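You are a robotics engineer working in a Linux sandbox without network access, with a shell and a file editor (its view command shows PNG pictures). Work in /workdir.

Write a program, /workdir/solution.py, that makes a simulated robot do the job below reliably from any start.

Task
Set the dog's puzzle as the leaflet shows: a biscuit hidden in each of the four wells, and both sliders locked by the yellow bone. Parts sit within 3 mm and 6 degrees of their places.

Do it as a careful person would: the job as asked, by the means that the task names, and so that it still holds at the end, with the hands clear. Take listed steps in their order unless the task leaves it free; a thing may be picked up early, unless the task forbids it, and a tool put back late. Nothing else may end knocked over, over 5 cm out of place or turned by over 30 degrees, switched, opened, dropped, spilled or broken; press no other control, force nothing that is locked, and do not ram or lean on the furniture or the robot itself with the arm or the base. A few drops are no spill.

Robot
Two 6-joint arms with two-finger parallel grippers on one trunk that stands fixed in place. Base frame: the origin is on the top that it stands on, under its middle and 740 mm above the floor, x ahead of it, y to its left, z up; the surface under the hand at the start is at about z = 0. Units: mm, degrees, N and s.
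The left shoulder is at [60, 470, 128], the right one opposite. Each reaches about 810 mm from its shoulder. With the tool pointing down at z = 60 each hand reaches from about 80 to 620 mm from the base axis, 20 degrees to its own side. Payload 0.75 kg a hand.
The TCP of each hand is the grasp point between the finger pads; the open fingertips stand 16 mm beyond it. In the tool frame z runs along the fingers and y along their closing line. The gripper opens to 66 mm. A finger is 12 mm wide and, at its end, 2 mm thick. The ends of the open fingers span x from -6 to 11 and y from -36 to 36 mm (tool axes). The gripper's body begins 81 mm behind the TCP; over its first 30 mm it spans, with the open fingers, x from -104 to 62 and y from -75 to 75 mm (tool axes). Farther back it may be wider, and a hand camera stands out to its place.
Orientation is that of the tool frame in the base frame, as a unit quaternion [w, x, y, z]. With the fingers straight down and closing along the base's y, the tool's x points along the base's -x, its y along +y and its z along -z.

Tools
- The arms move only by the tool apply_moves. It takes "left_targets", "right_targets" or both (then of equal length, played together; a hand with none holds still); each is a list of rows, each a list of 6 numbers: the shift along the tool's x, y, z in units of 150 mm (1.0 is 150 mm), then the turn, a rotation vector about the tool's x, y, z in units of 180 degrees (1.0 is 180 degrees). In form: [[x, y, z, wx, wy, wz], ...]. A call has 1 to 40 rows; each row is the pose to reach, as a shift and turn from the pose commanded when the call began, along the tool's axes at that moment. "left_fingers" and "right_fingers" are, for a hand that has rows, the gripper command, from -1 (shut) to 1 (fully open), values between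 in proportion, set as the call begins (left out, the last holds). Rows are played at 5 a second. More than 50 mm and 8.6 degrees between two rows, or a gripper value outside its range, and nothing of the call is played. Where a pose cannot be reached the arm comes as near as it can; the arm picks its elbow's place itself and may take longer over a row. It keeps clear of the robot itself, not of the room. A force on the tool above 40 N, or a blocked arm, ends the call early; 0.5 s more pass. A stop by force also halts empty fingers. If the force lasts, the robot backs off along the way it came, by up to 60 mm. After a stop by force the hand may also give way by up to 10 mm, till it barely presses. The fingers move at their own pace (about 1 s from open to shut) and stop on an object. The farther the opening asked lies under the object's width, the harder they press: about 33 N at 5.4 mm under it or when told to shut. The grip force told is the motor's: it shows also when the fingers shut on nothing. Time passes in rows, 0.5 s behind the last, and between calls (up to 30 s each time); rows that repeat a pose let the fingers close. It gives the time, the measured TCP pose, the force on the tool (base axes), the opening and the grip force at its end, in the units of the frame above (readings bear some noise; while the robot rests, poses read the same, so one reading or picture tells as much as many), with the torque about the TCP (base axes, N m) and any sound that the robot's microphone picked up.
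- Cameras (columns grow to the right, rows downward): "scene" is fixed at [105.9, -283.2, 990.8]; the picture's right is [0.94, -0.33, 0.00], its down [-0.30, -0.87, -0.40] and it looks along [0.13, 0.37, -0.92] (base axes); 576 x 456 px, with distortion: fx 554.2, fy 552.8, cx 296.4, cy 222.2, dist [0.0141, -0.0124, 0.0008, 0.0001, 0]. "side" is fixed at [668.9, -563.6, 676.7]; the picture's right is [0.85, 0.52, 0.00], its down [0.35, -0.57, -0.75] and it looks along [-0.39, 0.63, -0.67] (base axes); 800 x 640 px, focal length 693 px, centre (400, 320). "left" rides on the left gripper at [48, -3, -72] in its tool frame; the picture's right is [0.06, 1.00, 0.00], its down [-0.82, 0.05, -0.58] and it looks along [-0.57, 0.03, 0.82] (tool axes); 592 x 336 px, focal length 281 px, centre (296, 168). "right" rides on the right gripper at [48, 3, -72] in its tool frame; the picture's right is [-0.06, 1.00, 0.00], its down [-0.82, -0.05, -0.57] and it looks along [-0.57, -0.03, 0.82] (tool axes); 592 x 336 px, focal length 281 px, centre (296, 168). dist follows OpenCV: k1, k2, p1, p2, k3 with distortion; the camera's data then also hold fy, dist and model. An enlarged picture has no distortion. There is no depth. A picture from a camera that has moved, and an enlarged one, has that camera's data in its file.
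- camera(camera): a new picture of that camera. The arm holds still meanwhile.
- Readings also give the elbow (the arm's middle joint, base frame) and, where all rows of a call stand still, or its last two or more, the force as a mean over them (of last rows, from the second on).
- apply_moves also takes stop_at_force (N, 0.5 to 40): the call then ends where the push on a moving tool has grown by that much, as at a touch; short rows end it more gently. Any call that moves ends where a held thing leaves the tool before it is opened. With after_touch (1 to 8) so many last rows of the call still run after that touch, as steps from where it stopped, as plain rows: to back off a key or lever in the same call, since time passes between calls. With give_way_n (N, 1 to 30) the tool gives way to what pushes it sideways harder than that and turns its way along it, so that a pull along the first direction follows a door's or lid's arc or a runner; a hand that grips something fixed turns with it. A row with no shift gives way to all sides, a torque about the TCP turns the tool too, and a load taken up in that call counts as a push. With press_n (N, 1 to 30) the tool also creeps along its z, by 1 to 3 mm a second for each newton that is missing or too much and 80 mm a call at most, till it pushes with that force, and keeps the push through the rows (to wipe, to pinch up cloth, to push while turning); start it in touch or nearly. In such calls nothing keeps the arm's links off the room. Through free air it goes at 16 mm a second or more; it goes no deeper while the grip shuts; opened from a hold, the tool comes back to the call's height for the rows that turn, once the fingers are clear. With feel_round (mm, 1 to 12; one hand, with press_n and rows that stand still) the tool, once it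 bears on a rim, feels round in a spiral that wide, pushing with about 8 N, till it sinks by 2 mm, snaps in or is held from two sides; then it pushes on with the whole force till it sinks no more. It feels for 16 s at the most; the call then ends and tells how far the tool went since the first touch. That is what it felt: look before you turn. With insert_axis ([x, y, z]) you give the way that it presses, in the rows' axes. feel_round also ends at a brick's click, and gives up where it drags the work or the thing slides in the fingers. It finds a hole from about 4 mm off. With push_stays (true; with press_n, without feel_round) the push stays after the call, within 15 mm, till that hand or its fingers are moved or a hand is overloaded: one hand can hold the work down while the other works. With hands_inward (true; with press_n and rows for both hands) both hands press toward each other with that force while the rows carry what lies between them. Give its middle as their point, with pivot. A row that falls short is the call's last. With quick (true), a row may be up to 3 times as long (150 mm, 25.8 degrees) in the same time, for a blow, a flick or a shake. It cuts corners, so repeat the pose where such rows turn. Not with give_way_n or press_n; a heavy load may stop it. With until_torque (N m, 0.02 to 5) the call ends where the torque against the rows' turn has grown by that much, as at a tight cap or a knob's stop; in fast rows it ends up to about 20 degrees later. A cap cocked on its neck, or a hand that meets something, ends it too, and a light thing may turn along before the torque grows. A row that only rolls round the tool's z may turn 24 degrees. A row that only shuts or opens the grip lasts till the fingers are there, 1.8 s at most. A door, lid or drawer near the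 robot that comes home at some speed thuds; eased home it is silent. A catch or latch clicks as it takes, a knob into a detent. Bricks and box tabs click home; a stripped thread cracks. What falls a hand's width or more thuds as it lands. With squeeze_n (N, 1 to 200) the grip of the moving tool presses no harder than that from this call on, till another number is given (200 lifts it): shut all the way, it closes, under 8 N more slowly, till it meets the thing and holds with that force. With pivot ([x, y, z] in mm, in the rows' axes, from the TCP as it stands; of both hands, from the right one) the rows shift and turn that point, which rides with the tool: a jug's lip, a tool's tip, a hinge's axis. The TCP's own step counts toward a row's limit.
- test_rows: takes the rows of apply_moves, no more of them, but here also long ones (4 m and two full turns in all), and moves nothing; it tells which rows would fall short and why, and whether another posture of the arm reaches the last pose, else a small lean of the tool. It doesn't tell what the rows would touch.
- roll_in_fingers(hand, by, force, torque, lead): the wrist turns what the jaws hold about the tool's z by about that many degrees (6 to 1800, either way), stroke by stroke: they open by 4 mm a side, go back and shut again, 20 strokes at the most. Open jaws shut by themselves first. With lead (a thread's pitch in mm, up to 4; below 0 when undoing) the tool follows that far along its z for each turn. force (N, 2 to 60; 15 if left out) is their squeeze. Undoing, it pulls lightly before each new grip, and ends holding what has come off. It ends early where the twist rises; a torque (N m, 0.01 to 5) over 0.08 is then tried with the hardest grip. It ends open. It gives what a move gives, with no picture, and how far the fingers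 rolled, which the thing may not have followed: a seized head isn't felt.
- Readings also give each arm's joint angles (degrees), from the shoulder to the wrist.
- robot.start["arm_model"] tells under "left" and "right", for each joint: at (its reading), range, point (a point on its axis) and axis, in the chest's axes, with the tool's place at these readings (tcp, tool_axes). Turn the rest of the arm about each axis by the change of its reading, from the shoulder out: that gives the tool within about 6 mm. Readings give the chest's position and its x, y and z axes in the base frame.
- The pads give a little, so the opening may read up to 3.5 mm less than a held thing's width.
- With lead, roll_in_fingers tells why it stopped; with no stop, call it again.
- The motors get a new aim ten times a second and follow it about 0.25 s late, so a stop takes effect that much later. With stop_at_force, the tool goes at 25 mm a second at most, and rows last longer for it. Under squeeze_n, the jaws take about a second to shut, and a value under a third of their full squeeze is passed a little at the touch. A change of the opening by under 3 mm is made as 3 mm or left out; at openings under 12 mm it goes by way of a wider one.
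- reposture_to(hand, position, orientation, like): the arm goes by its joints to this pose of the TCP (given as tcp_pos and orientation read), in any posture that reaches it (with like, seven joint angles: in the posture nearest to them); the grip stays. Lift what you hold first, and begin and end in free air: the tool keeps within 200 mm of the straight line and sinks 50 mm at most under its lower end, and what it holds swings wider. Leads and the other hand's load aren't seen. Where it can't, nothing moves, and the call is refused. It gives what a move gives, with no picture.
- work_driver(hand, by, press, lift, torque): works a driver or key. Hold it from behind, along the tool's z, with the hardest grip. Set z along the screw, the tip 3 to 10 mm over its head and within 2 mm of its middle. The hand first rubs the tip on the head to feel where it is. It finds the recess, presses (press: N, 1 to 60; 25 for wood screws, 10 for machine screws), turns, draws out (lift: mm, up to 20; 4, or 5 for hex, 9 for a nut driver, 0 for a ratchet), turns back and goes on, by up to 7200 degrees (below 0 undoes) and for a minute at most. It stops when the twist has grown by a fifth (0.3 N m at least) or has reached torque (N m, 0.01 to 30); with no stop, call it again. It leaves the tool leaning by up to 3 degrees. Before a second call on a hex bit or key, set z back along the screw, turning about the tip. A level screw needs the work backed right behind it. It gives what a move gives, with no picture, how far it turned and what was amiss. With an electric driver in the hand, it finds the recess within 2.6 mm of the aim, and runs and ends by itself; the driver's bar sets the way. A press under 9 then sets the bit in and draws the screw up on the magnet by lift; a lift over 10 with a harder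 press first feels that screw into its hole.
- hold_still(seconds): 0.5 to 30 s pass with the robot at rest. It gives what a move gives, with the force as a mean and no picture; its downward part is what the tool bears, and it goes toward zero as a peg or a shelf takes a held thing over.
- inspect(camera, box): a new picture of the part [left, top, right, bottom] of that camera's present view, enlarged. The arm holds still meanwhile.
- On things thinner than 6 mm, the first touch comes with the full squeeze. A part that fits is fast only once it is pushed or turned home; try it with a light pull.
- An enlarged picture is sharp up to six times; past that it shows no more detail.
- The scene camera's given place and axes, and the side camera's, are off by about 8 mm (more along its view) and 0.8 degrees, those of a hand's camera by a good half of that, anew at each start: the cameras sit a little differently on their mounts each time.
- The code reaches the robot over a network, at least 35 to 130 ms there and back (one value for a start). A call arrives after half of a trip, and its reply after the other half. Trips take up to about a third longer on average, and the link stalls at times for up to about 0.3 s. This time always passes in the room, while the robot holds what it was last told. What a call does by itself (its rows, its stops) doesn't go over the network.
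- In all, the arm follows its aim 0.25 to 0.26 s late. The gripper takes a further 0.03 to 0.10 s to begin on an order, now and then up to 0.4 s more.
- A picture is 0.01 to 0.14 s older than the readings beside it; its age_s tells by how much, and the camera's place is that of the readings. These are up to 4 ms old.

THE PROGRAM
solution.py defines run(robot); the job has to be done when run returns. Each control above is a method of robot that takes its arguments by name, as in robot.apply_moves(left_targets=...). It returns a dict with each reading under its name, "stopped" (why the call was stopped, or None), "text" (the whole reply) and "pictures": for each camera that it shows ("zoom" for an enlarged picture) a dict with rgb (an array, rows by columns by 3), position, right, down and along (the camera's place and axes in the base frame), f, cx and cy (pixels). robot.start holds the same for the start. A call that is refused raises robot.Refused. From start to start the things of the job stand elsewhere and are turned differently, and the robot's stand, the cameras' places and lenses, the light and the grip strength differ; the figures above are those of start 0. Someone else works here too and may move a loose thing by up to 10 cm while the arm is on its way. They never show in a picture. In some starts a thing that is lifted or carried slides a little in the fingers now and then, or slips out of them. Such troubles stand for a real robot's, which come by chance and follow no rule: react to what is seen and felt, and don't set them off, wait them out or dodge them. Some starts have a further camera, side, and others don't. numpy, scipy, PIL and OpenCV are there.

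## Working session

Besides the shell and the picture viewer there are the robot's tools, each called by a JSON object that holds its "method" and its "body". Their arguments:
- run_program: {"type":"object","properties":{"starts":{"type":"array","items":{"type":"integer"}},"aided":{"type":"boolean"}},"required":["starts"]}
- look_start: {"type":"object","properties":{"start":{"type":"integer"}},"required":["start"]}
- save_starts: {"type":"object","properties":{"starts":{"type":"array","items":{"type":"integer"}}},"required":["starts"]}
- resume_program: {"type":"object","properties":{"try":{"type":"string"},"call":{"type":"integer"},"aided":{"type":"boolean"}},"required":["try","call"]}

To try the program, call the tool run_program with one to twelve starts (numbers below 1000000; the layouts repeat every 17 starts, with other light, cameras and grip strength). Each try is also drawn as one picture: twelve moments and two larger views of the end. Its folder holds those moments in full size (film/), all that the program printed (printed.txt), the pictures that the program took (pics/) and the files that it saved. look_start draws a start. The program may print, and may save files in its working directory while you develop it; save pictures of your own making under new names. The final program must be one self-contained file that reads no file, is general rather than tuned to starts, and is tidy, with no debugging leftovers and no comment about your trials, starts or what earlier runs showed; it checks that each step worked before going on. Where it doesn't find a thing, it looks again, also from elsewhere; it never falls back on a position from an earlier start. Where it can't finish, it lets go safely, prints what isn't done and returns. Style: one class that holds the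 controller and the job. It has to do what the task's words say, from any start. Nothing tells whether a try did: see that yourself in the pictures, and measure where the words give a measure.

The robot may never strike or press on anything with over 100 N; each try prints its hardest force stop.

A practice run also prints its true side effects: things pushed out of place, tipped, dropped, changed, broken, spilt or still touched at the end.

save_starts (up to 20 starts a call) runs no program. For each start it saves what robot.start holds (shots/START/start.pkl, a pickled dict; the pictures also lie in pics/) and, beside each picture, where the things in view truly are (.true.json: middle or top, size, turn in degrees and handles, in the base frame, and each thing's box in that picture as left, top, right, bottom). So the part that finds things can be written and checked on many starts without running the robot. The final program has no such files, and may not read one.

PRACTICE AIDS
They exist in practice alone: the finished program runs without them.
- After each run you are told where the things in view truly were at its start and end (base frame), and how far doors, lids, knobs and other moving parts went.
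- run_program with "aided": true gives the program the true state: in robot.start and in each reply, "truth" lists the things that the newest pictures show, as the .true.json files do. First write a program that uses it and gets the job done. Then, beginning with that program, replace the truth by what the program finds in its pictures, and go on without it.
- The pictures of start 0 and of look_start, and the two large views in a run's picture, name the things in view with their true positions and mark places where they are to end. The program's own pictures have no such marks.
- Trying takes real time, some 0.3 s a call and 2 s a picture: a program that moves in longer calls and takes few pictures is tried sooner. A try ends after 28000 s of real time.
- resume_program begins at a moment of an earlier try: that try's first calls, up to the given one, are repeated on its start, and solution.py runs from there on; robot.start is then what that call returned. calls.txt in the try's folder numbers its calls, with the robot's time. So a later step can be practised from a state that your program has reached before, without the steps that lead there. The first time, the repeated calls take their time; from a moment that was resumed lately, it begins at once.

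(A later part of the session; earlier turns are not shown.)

```bash
cd /workdir && ls && wc -l src/*.py dev/*.py && cat src/a_geometry.py src/b_shapes.py
```

```text
build.py
dev
mont.py
pics
runs
shots
show_starts.py
solution.py
src
start0
    96 src/a_geometry.py
   137 src/b_shapes.py
   293 src/c_vision.py
   154 src/d_arm.py
   306 src/e_control.py
   286 src/f_job.py
    13 dev/an1.py
    22 dev/an2.py
    31 dev/an3.py
    15 dev/an4.py
    34 dev/an5.py
    15 dev/an6.py
    13 dev/an7.py
  1272 dev/built.py
    19 dev/colors.py
    63 dev/debug.py
    52 dev/explib.py
    48 dev/fingfit.py
   137 dev/geomfit.py
    27 dev/kin.py
    23 dev/lib.py
    73 dev/partfit.py
    19 dev/rect.py
    18 dev/t_board005.py
    13 dev/t_kin.py
    11 dev/t_leaf0.py
     9 dev/t_mount.py
     9 dev/t_mount2.py
    10 dev/t_mount3.py
    22 dev/t_survey.py
  3240 total
"""Sets the dog's puzzle: four biscuits, two sliders, the bone and both covers.

Poses are 4 x 4 matrices, lengths are in mm and angles in radians.
"""
from types import SimpleNamespace as Record

import cv2
import numpy as np

DEG = np.pi / 180
X, Y, Z = np.eye(3)


# ---------------------------------------------------------------- poses

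def rotation(vector):
    return cv2.Rodrigues(np.asarray(vector, float))[0]


def rotation_vector(matrix):
    skew = np.array([matrix[2, 1] - matrix[1, 2], matrix[0, 2] - matrix[2, 0], matrix[1, 0] - matrix[0, 1]]) / 2
    sine, cosine = np.linalg.norm(skew), (matrix[0, 0] + matrix[1, 1] + matrix[2, 2] - 1) / 2
    if sine < 1e-4:
        return skew if cosine > 0 else cv2.Rodrigues(np.array(matrix[:3, :3]))[0].ravel()
    return skew * np.arctan2(sine, cosine) / sine


def pose(shift=(0, 0, 0), turn=(0, 0, 0)):
    result = np.eye(4)
    result[:3, :3], result[:3, 3] = rotation(turn), shift
    return result


def pose_of_axes(position, axes):
    u, _, v = np.linalg.svd(np.array(axes, float).T)
    result = pose(position)
    result[:3, :3] = u @ v
    return result


def pose_of_quaternion(position, quaternion):
    vector = np.array(quaternion[1:], float)
    sine = max(np.linalg.norm(vector), 1e-9)
    return pose(position, vector / sine * 2 * np.arctan2(sine, quaternion[0]))


def inverse(frame):
    result = np.eye(4)
    result[:3, :3] = frame[:3, :3].T
    result[:3, 3] = -frame[:3, 3] @ frame[:3, :3]
    return result


def difference(start, end):
    """Shift and turn from one pose to another, in the axes of the first."""
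    step = inverse(start) @ end
    return np.r_[step[:3, 3], rotation_vector(step)]


def blend(start, end, share):
    step = difference(start, end) * share
    return start @ pose(step[:3], step[3:])


def transform(frame, points):
    return np.asarray(points, float) @ frame[:3, :3].T + frame[:3, 3]


def raised(frame, height):
    return pose(Z * height) @ frame


def heading(frame):
    return np.arctan2(frame[1, 0] - frame[0, 1], frame[0, 0] + frame[1, 1])


def tilt(frame):
    return np.arccos(np.clip(frame[2, 2], -1, 1))


def levelled(frame, height=0.0):
    return pose((frame[0, 3], frame[1, 3], height), Z * heading(frame))


def wrapped(angle, period=2 * np.pi):
    return (angle + period / 2) % period - period / 2


def unit(vectors):
    return vectors / np.maximum(np.linalg.norm(vectors, axis=-1, keepdims=True), 1e-9)


def grid(*axes):
    return np.stack(np.meshgrid(*axes, indexing='ij'), -1).reshape(-1, len(axes)).astype(float)


# ---------------------------------------------------------------- shapes
# The board's x runs along its channel, its y from the channel toward the paw print.

RAIL_TOP, BOARD_TOP, FLOOR, WELL_FLOOR = 42.0, 37.0, 29.0, 9.0
CHANNEL_Y, CHANNEL_END, SLIDER_X = -40.0, 82.5, 55.5
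ROUND_AT, SQUARE_AT = (-52.0, 46.0), (52.0, 46.0)
WELLS = ((-SLIDER_X, CHANNEL_Y), (SLIDER_X, CHANNEL_Y), ROUND_AT, SQUARE_AT)
WELL_RADIUS = 17.0
FINGERTIP = 16.0


def board_height(x, y):
    """Height of the bare board over points of its own frame; 0 beside it."""
    along, across = abs(x), abs(y - CHANNEL_Y)
    height = BOARD_TOP * (np.hypot(np.maximum(along - 88.5, 0), np.maximum(abs(y) - 75.5, 0)) < 16.5)
    height[(along < CHANNEL_END) & (across < 26)] = FLOOR
    height[np.hypot(x - ROUND_AT[0], y - ROUND_AT[1]) < 26] = FLOOR
    height[np.maximum(abs(x - SQUARE_AT[0]), abs(y - SQUARE_AT[1])) < 24] = FLOOR
    height[np.minimum(np.hypot(along - SLIDER_X, across),
                      np.hypot(along - SQUARE_AT[0], y - SQUARE_AT[1])) < WELL_RADIUS] = WELL_FLOOR
    height[(along > 29.2) & (along < 89.8) & (across > 20.3) & (across < 35.7)] = RAIL_TOP
    return height


def line_edge(start, end, bright, spacing=3.0, polar=1):
    """Rows of point, tangent, way to the brighter side, and whether that side is sure."""
    start, end = np.array(start, float), np.array(end, float)
    count = max(2, int(np.linalg.norm(end - start) / spacing))
    share = 0.04 + 0.92 * (np.arange(count)[:, None] + 0.5) / count
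    return np.c_[start + (end - start) * share, np.tile(np.r_[unit(end - start), bright, polar], (count, 1))]


def oval_edge(centre, a, b, count, outward=1, polar=1, first=0.0, span=2 * np.pi):
    angle = first + span * (np.arange(count) + 0.5) / count
    cos, sin, zero = np.cos(angle), np.sin(angle), np.zeros(count)
    return np.c_[np.c_[a * cos, b * sin, zero] + centre, unit(np.c_[-a * sin, b * cos, zero]),
                 outward * unit(np.c_[b * cos, a * sin, zero]), zero + polar]


def board_edges():
    top, paw, rail = BOARD_TOP, BOARD_TOP + 0.4, RAIL_TOP - 0.2
    sx, sy = SQUARE_AT
    edges = [oval_edge((*ROUND_AT, top), 25.9, 25.9, 60), oval_edge((0, 40.2, paw), 7.5, 6.6, 18)]
    edges += [oval_edge((*well, FLOOR), WELL_RADIUS, WELL_RADIUS, 36) for well in WELLS]
    for s in (1, -1):
        edges += [line_edge((-88.5, 92 * s, top), (88.5, 92 * s, top), -s * Y, 4),
                  line_edge((105 * s, -75.5, top), (105 * s, 75.5, top), -s * X, 4),
                  line_edge((-29, CHANNEL_Y + 26 * s, top), (29, CHANNEL_Y + 26 * s, top), s * Y, 2),
                  line_edge((CHANNEL_END * s, -60, top), (CHANNEL_END * s, -20, top), s * X),
                  line_edge((sx - 24, sy + 24 * s, top), (sx + 24, sy + 24 * s, top), s * Y, 2.5),
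                  line_edge((sx + 24 * s, sy - 24, top), (sx + 24 * s, sy + 24, top), s * X, 2.5),
                  oval_edge((11.05 * s, 47.7, paw), 3, 3.85, 10), oval_edge((3.95 * s, 55.25, paw), 3, 3.85, 10)]
        for t in (1, -1):
            inner, outer = CHANNEL_Y + 20.2 * t, CHANNEL_Y + 35.8 * t
            edges += [oval_edge((88.5 * s, 75.5 * t, top), 16.5, 16.5, 5, -1, 1, np.arctan2(t, s) - np.pi / 4, np.pi / 2),
                      line_edge((29.2 * s, inner, rail), (89.8 * s, inner, rail), t * Y, 4, 0),
                      line_edge((29.2 * s, outer, rail), (89.8 * s, outer, rail), t * Y, 4, 0),
                      line_edge((29.2 * s, inner, rail), (29.2 * s, outer, rail), -s * X, 4, 0),
                      line_edge((89.8 * s, inner, rail), (89.8 * s, outer, rail), s * X, 4, 0)]
            edges += [oval_edge((x * s, CHANNEL_Y + 31 * t, RAIL_TOP + 0.3), 2.85, 2.85, 8, 1, 0) for x in (38, 81)]
    return np.vstack(edges)


def finger_edges(opening):
    """The outline of both fingers as the hand's camera sees it, in the tool frame."""
    edges = []
    for s in (1, -1):
        near, far = np.array([7.7, s * opening / 2, FINGERTIP]), np.array([-2.25, s * opening / 2, FINGERTIP])
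        back = near + 1.6 * s * Y
        edges += [line_edge(near, far, -s * Y, 1), line_edge(near, back, X + Z, 1),
                  line_edge(back, back + 22 * np.array([0.192, 0.463 * s, -1]), X + s * Y, 1),
                  line_edge(far, far + 50 * np.array([-0.36, 0.1 * s, -1]), -s * Y, 2)]
    return np.vstack(edges)


def finger_solid(opening, side):
    """Corners of a hull round one finger, in the tool frame."""
    corners = [(7.7 + 0.192 * h, y, FINGERTIP - h) for h in (0, 66) for y in (0.1 * h, 1.6 + 0.463 * h)]
    corners += [(-2.3 - 0.36 * h, y, FINGERTIP - h) for h in (0, 66) for y in (0.1 * h, 1.6 + 0.463 * h)]
    return (np.array(corners) + Y * opening / 2) * (1, side, 1)


def block(half_x, half_y, low, high, bevel):
    corners = grid((1, -1), (1, -1), (1, -1))[:, None]
    ways = np.array([X, Y, Z, unit(X + Y), unit(X + Z), unit(Y + Z)])
    half = np.array([half_x, half_y, (high - low) / 2])
    return (corners * (half - bevel + bevel * ways)).reshape(-1, 3) + Z * (low + high) / 2


def turned(profile, x=0.0, y=0.0, count=36):
    angle = np.arange(count) * 2 * np.pi / count
    return np.vstack([np.c_[x + r * np.cos(angle), y + r * np.sin(angle), np.full(count, z)] for r, z in profile])


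def knob(foot):
    head = ((8.7, 14.6), (10, 15.1), (10.5, 16.4), (10.5, 20.2), (10, 21.4), (8.7, 21.9))
    return [turned(((9, foot), (9, foot + 16)), count=24), turned([(r, foot + z) for r, z in head], count=24)]


def bone_solids():
    posts = [turned(((6.2, 14), (6.2, 32), (4.1, 34)), x, y, 16) for x, y in grid((19, -19), (5.25, -5.25))]
    return [block(28, 25, 0, 14, 1.3), block(16, 6, 14, 34, 2.2)] + posts


# solids: convex pieces; posts: (radius, height) of cylinders round it; period: the turn that looks the same (0: any);
# tips: height of the fingertips in the grip; hue: its range of hues; tint: the mix of colours that shows it best.
BISCUIT = Record(name='biscuit', count=4, height=15.5, radius=13.5, period=0, tips=7.5, squeeze=6,
                 solids=[turned(((11.6, 0), (12.8, 1.3), (13.35, 5.5), (13.35, 9.8), (12.8, 14), (11.6, 15.3)))],
                 posts=((13.5, 16),), hue=(17, 35), tint=(1, 0, -1))
SLIDER = Record(name='slider', count=2, height=35, radius=36, period=np.pi, tips=20, squeeze=200,
                solids=[block(26, 25, 0, 6.9, 1), block(26, 17.9, 6.9, 12.9, 1)] + knob(13),
                posts=((35, 13), (11, 35)), hue=(195, 240), tint=(-1, 0, 1))
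BONE = Record(name='bone', count=1, height=34, radius=37.5, period=np.pi, tips=20, squeeze=200, solids=bone_solids(),
              posts=((36, 14), (26, 34)), hue=(37, 62), tint=(0, 1, -1))
ROUND_COVER = Record(name='round cover', count=1, height=52, radius=25, period=0, tips=37, squeeze=200,
                     solids=[turned(((25, 0), (25, 11.7), (16.2, 29.8)), count=48)] + knob(29.8),
                     posts=((25, 20), (20, 30), (11, 52)), hue=(-14, 11), tint=(1, -1, 0))
SQUARE_COVER = Record(name='square cover', count=1, height=40, radius=32.5, period=np.pi / 2, tips=25, squeeze=200,
                      solids=[block(23, 23, 0, 17.9, 1.2)] + knob(17.9),
                      posts=((31, 18), (11, 40)), hue=(90, 155), tint=(-1, 1, 0))
KINDS = (BISCUIT, SLIDER, BONE, ROUND_COVER, SQUARE_COVER)
BOARD_EDGES = board_edges()



# The leaflet's frame lies in the middle of its lower edge, with y pointing to its back.
LEAFLET_HALF, LEAFLET_DEPTH, LEAFLET_TOP = 210.0, 193.0, np.array([0.0, 148.0, 263.0])
LEAFLET_SOLID = np.array([X * s * LEAFLET_HALF + corner for s in (1, -1)
                          for corner in (0 * Y, LEAFLET_TOP, Y * LEAFLET_DEPTH)])
BOARD_SOLID = np.vstack([turned(((16.5, 0), (16.5, BOARD_TOP)), x, y, 16) for x, y in grid((88.5, -88.5), (75.5, -75.5))])


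def thickness(kind, yaw):
    """What the fingers span when they take a part at this yaw of the hand; None where they get no hold."""
    if kind is not BONE:
        return 26.5 if kind is BISCUIT else 21.0
    return 12.0 if abs(np.sin(yaw)) < 0.01 else 50.4 if abs(np.cos(yaw)) < 0.01 else None
```

```bash
cd /workdir && cat src/c_vision.py
```

```text
# ---------------------------------------------------------------- pictures

def table_colour(picture):
    rgb = picture['rgb'].astype(np.float32)
    _, saturation, value = cv2.split(cv2.cvtColor(rgb / 255, cv2.COLOR_RGB2HSV))
    grey = (saturation < 0.3) & (value > 0.3) & (value < 0.75)
    return np.median(rgb[grey], 0) if grey.sum() > 500 else np.full(3, 135.0, np.float32)


def camera_pose(picture):
    return pose_of_axes(picture['position'], [picture['right'], picture['down'], picture['along']])


def view_of(picture, table, frame):
    """A picture with the table's colour scaled to (1, 1, 1), taken by a camera at frame."""
    rgb = cv2.GaussianBlur(picture['rgb'].astype(np.float32), (0, 0), 0.7) / table
    hue, saturation, value = cv2.split(cv2.cvtColor(rgb, cv2.COLOR_RGB2HSV))
    return Record(rgb=rgb, hue=np.where(hue > 300, hue - 360, hue), saturation=saturation, value=value, frame=frame,
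                  f=picture['f'], centre=np.array([picture['cx'], picture['cy']]) - 0.5,
                  hidden=np.zeros(value.shape, np.uint8))


def project(view, frame, points):
    local = transform(inverse(view.frame) @ frame, points)
    return view.centre + view.f * local[..., :2] / np.maximum(local[..., 2:], 1.0)


def on_plane(view, pixel, height):
    ray = view.frame[:3, :3] @ np.r_[(pixel - view.centre) / view.f, 1]
    return view.frame[:3, 3] + ray * (height - view.frame[2, 3]) / min(ray[2], -0.05)


def sample(image, pixels, outside=0):
    pixels = np.clip(pixels, -100, 5000).astype(np.float32)
    flat = pixels if pixels.ndim == 3 else pixels[None]
    values = cv2.remap(image, flat, None, cv2.INTER_LINEAR, borderMode=cv2.BORDER_CONSTANT, borderValue=(outside,) * 3)
    return values if pixels.ndim == 3 else values[0]


def silhouette(view, frame, solids, corner=(0, 0), shape=None):
    mask = np.zeros(shape or view.value.shape, np.uint8)
    for solid in solids:
        pixels = np.clip(project(view, frame, solid) - corner, -5000, 5000)
        cv2.fillConvexPoly(mask, cv2.convexHull((pixels * 8).astype(np.int32)), 1, cv2.LINE_8, 3)
    return mask


def grown(mask, pixels):
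    return cv2.dilate(mask.astype(np.uint8), cv2.getStructuringElement(cv2.MORPH_ELLIPSE, (2 * pixels + 1,) * 2))


def robot_pixels(view):
    """Broad dark and grey patches, and what is known to be hidden."""
    dark = ((view.value < 0.5) & (view.saturation < 0.35)).astype(np.uint8)
    return view.hidden | cv2.morphologyEx(dark, cv2.MORPH_OPEN, np.ones((5, 5), np.uint8))


def colour_mask(view, kind):
    return (view.hue > kind.hue[0]) & (view.hue < kind.hue[1]) & (view.saturation > 0.3) & (view.value > 0.2)


# ---------------------------------------------------------------- fitting shapes to edges

def edge_offsets(image, pixels, normals, reach, polar, least):
    """How far along each normal the nearest strong edge lies, and whether there is one."""
    steps = np.arange(-reach - 1, reach + 1.01, 0.5)
    line = pixels[:, None] + normals[:, None] * steps[:, None]
    aside = (normals[:, ::-1] * (1.2, -1.2))[:, None]
    profile = sum(sample(image, line + side * aside, np.nan) for side in (-1, 0, 1)) / 3
    slope = np.nan_to_num(profile[:, 2:] - profile[:, :-2]).reshape(len(pixels), len(steps) - 2, -1)
    strength = np.linalg.norm(slope, axis=2) * (slope.sum(2) * np.reshape(polar, (-1, 1)) >= 0)
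    before, middle, after = strength[:, :-2], strength[:, 1:-1], strength[:, 2:]
    score = middle * (middle >= before) * (middle >= after) * np.exp(-0.8 * (steps[2:-2] / reach) ** 2)
    rows, best = np.arange(len(pixels)), score.argmax(1)
    a, b, c = before[rows, best], middle[rows, best], after[rows, best]
    fine = np.clip(0.5 * (a - c) / np.minimum(a - 2 * b + c, -1e-6), -1, 1)
    return steps[2:-2][best] + 0.5 * fine, (score.max(1) > 0) & (b > least)


def edge_outline(view, frame, edges):
    points = edges[:, :3]
    pixels = project(view, frame, points)
    normals = unit(project(view, frame, points + 0.1 * edges[:, 3:6]) - pixels)[:, ::-1] * (1, -1)
    side = ((project(view, frame, points + 0.1 * edges[:, 6:9]) - pixels) * normals).sum(1)
    return points, pixels, normals * np.sign(side)[:, None], edges[:, 9]


def solid_outline(view, frame, solids):
    """Points on the outline of a union of convex solids, with normals that point into it."""
    hulls = []
    for solid in solids:
        pixels = project(view, frame, solid)
        ring = cv2.convexHull(pixels.astype(np.float32), returnPoints=False)[:, 0]
        sides = np.roll(pixels[ring], -1, 0) - pixels[ring]
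        hulls.append((solid[ring], pixels[ring], np.linalg.norm(sides, axis=1), unit(sides)[:, ::-1] * (-1, 1)))
    spacing = max(2.0, max(hull[2].sum() for hull in hulls) / 160)
    points, normals = [], []
    for corners, _, lengths, inward in hulls:
        run = np.r_[0, np.cumsum(lengths)]
        at = np.arange(spacing / 2, run[-1], spacing)
        side = np.searchsorted(run, at, 'right') - 1
        share = ((at - run[side]) / lengths[side])[:, None]
        ring = corners[side] * (1 - share) + np.roll(corners, -1, 0)[side] * share
        pixels, free = project(view, frame, ring), np.ones(len(ring), bool)
        for other, outline, _, other_inward in hulls:
            if other is not corners:
                free &= ((pixels[:, None] - outline) * other_inward).sum(2).min(1) < -0.3
        points.append(ring[free])
        normals.append(inward[side][free])
    points = np.vstack(points)
    return points, project(view, frame, points), np.vstack(normals), np.ones(len(points))


def fit_edges(view, image, outline, start, spread, reaches, least, hidden, prior=None):
    """The pose near start whose outline lies on the image's edges; spread is how far it may stray from the prior."""
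    frame, prior, firmness = start, start if prior is None else prior, np.diag(1 / np.square(spread))
    fit = Record(pose=start, share=0.0, count=0, doubt=np.diag(np.square(spread)))
    for reach in reaches:
        points, pixels, normals, polar = outline(frame)
        seen = sample(hidden, pixels, 1) == 0 if len(points) else np.zeros(0, bool)
        if seen.sum() < 8:
            return fit
        points, pixels, normals, polar = points[seen], pixels[seen], normals[seen], polar[seen]
        offsets, found = edge_offsets(image, pixels, normals, reach, polar, least)
        goals = pixels + normals * offsets[:, None]
        for _ in range(3):
            relative = inverse(view.frame) @ frame
            local = transform(relative, points)
            flat = local[:, :2] / local[:, 2:]
            misses = ((goals - view.centre - view.f * flat) * normals).sum(1)
            pull = (np.c_[normals, -(normals * flat).sum(1)] * view.f / local[:, 2:]) @ relative[:3, :3]
            jacobian = np.c_[pull, np.cross(points, pull)]
            weighted = jacobian.T * found / (1 + (misses / max(0.6, reach / 4)) ** 2)
            doubt = np.linalg.inv(weighted @ jacobian + firmness)
            step = doubt @ (weighted @ misses + firmness @ difference(frame, prior))
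            frame = frame @ pose(step[:3], step[3:])
        agree = found & (abs(misses) < 1.2)
        fit = Record(pose=frame, share=agree.mean(), count=agree.sum(), doubt=doubt)
    return fit


def spread_of(flat, height, lean, turn):
    return np.array([flat, flat, height, lean * DEG, lean * DEG, turn * DEG])


def fit_mount(view, opening):
    """The camera's true pose in the tool frame, from the outline of the fingers; view.frame is the given one."""
    edges = finger_edges(opening)
    fits = [fit_edges(view, view.rgb, lambda frame: edge_outline(view, frame, edges), pose(view.frame[:3, :3] @ shift),
                      spread_of(8, 8, 0.6, 0.6), (24, 16, 12, 9, 7, 5, 3, 2, 2), 0.06, view.hidden, pose())
            for shift in grid((0,), (-6, 0, 6), (-8, 0, 8))]
    return max(fits, key=lambda fit: fit.count)


# ---------------------------------------------------------------- the board

def fit_board(view, start, spread, reaches):
    ways = unit(transform(inverse(start), view.frame[:3, 3]) - BOARD_EDGES[:, :3])
    rays = BOARD_EDGES[:, None, :3] + ways[:, None] * np.arange(1.5, 30, 1.5)[:, None]
    edges = BOARD_EDGES[(board_height(rays[..., 0], rays[..., 1]) < rays[..., 2]).all(1)]
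    coloured = (view.saturation > 0.35) & ((view.hue < 14) | (view.hue > 60))
    return fit_edges(view, view.rgb, lambda frame: edge_outline(view, frame, edges), start, spread, reaches, 0.03,
                     grown(robot_pixels(view) | coloured, 2))


def board_guesses(view, middle, span, count=3):
    """The likeliest poses of the board within span of middle, from its pattern of cream and wood seen from above."""
    cell, half = 3.0, 50
    steps = np.arange(-half - int(span / cell), half + int(span / cell) + 1) * cell
    ground = np.c_[grid(steps, steps) + middle[:2], np.full(len(steps) ** 2, BOARD_TOP)]
    pixels = project(view, pose(), ground).reshape(len(steps), len(steps), 2)
    warmth = 1 - view.rgb[..., 2] / np.maximum(view.rgb[..., 0], 0.05)
    wood = (view.saturation > 0.3) & (view.hue > 18) & (view.hue < 42) & (view.value > 0.2)
    plain = (view.saturation < 0.3) & (view.value > 0.6)
    cream = plain * np.clip((warmth - 0.04) / 0.06, 0, 1) * np.clip((view.value - 0.85) / 0.3, 0, 1)
    layers = np.dstack([cream, wood, plain - cream]) * (robot_pixels(view) == 0)[..., None]
    plan = sample(layers.astype(np.float32), pixels)
    local = np.c_[grid(*[np.arange(-half, half + 1) * cell] * 2), np.zeros((2 * half + 1) ** 2)]
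    found = []
    for yaw in np.arange(0, 360, 6) * DEG:
        x, y, _ = (local @ rotation(Z * yaw)).T
        height, rim = board_height(x, y), (abs(x) < 123) & (abs(y) < 110)
        pattern = np.select([height[:, None] == BOARD_TOP, height[:, None] > 0, rim[:, None]],
                            [(1, -1.5, -1), (-1.5, 2, -1.5), (-2, -0.2, 0.3)], 0.0)
        score = cv2.matchTemplate(plan, pattern.reshape(2 * half + 1, -1, 3).astype(np.float32), cv2.TM_CCORR)
        i, j = np.unravel_index(score.argmax(), score.shape)
        found.append((score[i, j], pose((middle[0] + steps[i + half], middle[1] + steps[j + half], 0), Z * yaw)))
    guesses = []
    for score, frame in sorted(found, key=lambda item: -item[0]):
        gaps = [difference(frame, other) for other in guesses]
        if score > 0 and all(np.hypot(gap[0], gap[1]) > 25 or abs(gap[5]) > 20 * DEG for gap in gaps):
            guesses.append(frame)
    return guesses[:count]


def find_board(view, middle, span, spread):
    scale = view.f / np.linalg.norm(view.frame[:3, 3] - np.r_[middle[:2], BOARD_TOP])
    reaches = [max(2.0, min(reach * scale, 22)) for reach in (12, 9, 7, 5, 3.5, 2.5, 1.5, 1)]
    fits = [fit_board(view, guess, spread, reaches) for guess in board_guesses(view, middle, span)]
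    fits = [fit for fit in fits if fit.share > 0.5 and fit.count > 80]
    return max(fits, key=lambda fit: fit.count * fit.share, default=None)


# ---------------------------------------------------------------- the leaflet

def find_leaflet(view):
    """The leaflet's pose and how well it shows: print on its face, paper against the table along its lower edges."""
    free = grown(robot_pixels(view), 3) == 0
    paper = np.minimum(view.value, 1.5) + 2.5 * (1 - view.rgb[..., 2] / np.maximum(view.rgb[..., 0], 0.05))
    paper = cv2.blur(np.where(free & (view.saturation < 0.25), paper, -100).astype(np.float32), (3, 3))
    paper[paper < 0] = np.nan
    ink = (abs(view.value - cv2.GaussianBlur(view.value, (0, 0), 2)) > 0.05) & free
    ink = np.where(free, np.clip(cv2.blur(ink.astype(np.float32), (21, 21)) * 25 - 1, -1, 1), 0).astype(np.float32)
    foot = X * np.linspace(-0.95, 0.95, 14)[:, None] * LEAFLET_HALF
    flank = LEAFLET_TOP * np.linspace(0.05, 0.7, 6)[:, None]
    rim = np.vstack([foot, flank + X * LEAFLET_HALF, flank - X * LEAFLET_HALF])
    inward = np.vstack([np.tile(unit(LEAFLET_TOP), (14, 1)), np.tile(-X, (6, 1)), np.tile(X, (6, 1))])
    face = grid((-0.75, -0.25, 0.25, 0.75), (0.15, 0.45, 0.75)) @ np.array([X * LEAFLET_HALF, LEAFLET_TOP])

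    def best_of(places, yaws, gap):
        best = (-np.inf, 0.0, places[0])
        for yaw in yaws:
            facing = places[places @ rotation(Z * yaw)[:2, 1] > 0.5 * np.linalg.norm(places, axis=1)]
            if len(facing):
                spots, turn = np.c_[facing, np.zeros(len(facing))][:, None], rotation(-Z * yaw)
                inner, outer = (sample(paper, project(view, pose(), spots + (rim + s * gap * inward) @ turn), np.nan)
                                for s in (1, -1))
                scores = np.nansum(np.clip((inner - outer) / 0.2, -1, 1), axis=1) / len(rim)
                scores += 0.4 * sample(ink, project(view, pose(), spots + face @ turn)).mean(1)
                best = max(best, (scores.max(), yaw, facing[scores.argmax()]), key=lambda item: item[0])
        return best

    _, yaw, place = best_of(grid(np.arange(-400, 750, 12), np.arange(-450, 450, 12)), np.arange(0, 360, 5) * DEG, 14)
    score, yaw, place = best_of(place + grid(*[np.arange(-24, 25, 3)] * 2), yaw + np.arange(-5, 6) * DEG, 7)
    return Record(pose=pose((*place, 0), Z * yaw), score=score)


# ---------------------------------------------------------------- the loose parts

def colour_contrast(view, kind):
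    return (view.rgb @ np.array(kind.tint, np.float32)) / (0.35 + 0.65 * view.rgb.mean(2))


def overlap(view, frame, kind, mask, hidden):
    """How well a part at frame accounts for the pixels of its colour, and what share of it is in sight."""
    pixels = project(view, frame, np.vstack(kind.solids))
    low, high = np.floor(pixels.min(0)).astype(int) - 4, np.ceil(pixels.max(0)).astype(int) + 5
    if (high - low).max() > 1500:
        return 0.0, 0.0
    window = np.dstack(np.meshgrid(np.arange(low[0], high[0]), np.arange(low[1], high[1])))
    shape = silhouette(view, frame, kind.solids, low, window.shape[:2]) > 0
    free, coloured = sample(hidden, window, 1) == 0, sample(mask, window) > 0
    either = ((shape | coloured) & free).sum()
    return (shape & coloured & free).sum() / max(either, 1), (shape & free).sum() / max(shape.sum(), 1)


def fit_part(view, kind, start, spread, reach, prior=None):
    hidden = robot_pixels(view)
    scale = view.f / np.linalg.norm(view.frame[:3, 3] - start[:3, 3])
    reaches = [max(2.0, min(reach * scale * share, 20)) for share in (1, 0.7, 0.5, 0.3, 0.1, 0)]
    fit = fit_edges(view, colour_contrast(view, kind), lambda frame: solid_outline(view, frame, kind.solids),
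                    start, spread, reaches, 0.03, grown(hidden, 3), prior)
    fit.match, fit.seen = overlap(view, fit.pose, kind, colour_mask(view, kind).astype(np.uint8), grown(hidden, 2))
    return fit


def find_parts(view, kind, floor, sureness):
    """Fits of all parts of one kind that stand upright at height floor; sureness is the spread of that height."""
    hidden = robot_pixels(view)
    mask = cv2.morphologyEx((colour_mask(view, kind) & (hidden == 0)).astype(np.uint8), cv2.MORPH_OPEN, np.ones((3, 3)))
    count, labels, stats, centres = cv2.connectedComponentsWithStats(mask)
    fits = []
    for label in range(1, count):
        place = on_plane(view, centres[label], floor + 0.4 * kind.height)
        scale = view.f / np.linalg.norm(view.frame[:3, 3] - place)
        size = stats[label, cv2.CC_STAT_AREA] / (np.pi * (kind.radius * scale) ** 2)
        if not 0.25 < size < 4 or stats[label, cv2.CC_STAT_AREA] < 25:
            continue
        blob, turns = (labels == label).astype(np.uint8), np.arange(0, kind.period or 0.1, 15 * DEG)
        starts = [pose((*place[:2], floor), Z * yaw) for yaw in turns]
        for step in (8, 4):
            starts = sorted(starts, key=lambda frame: -overlap(view, frame, kind, blob, hidden)[0])[:4]
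            starts = [pose((*shift, 0)) @ frame for frame in starts for shift in grid(*[(-step, 0, step)] * 2)]
        starts = sorted(starts, key=lambda frame: -overlap(view, frame, kind, blob, hidden)[0])
        other = next((frame for frame in starts if abs(wrapped(heading(frame) - heading(starts[0]), np.pi)) > 0.6), None)
        spread = spread_of(30, sureness, 0.3, 30 if kind.period else 0.1)
        fit = max((fit_part(view, kind, frame, spread, 6) for frame in (starts[0], other) if frame is not None),
                  key=lambda fit: fit.match + fit.share)
        if fit.match > 0.72 and fit.share > 0.65 and fit.seen > 0.45:
            fits.append(fit)
    return fits
```

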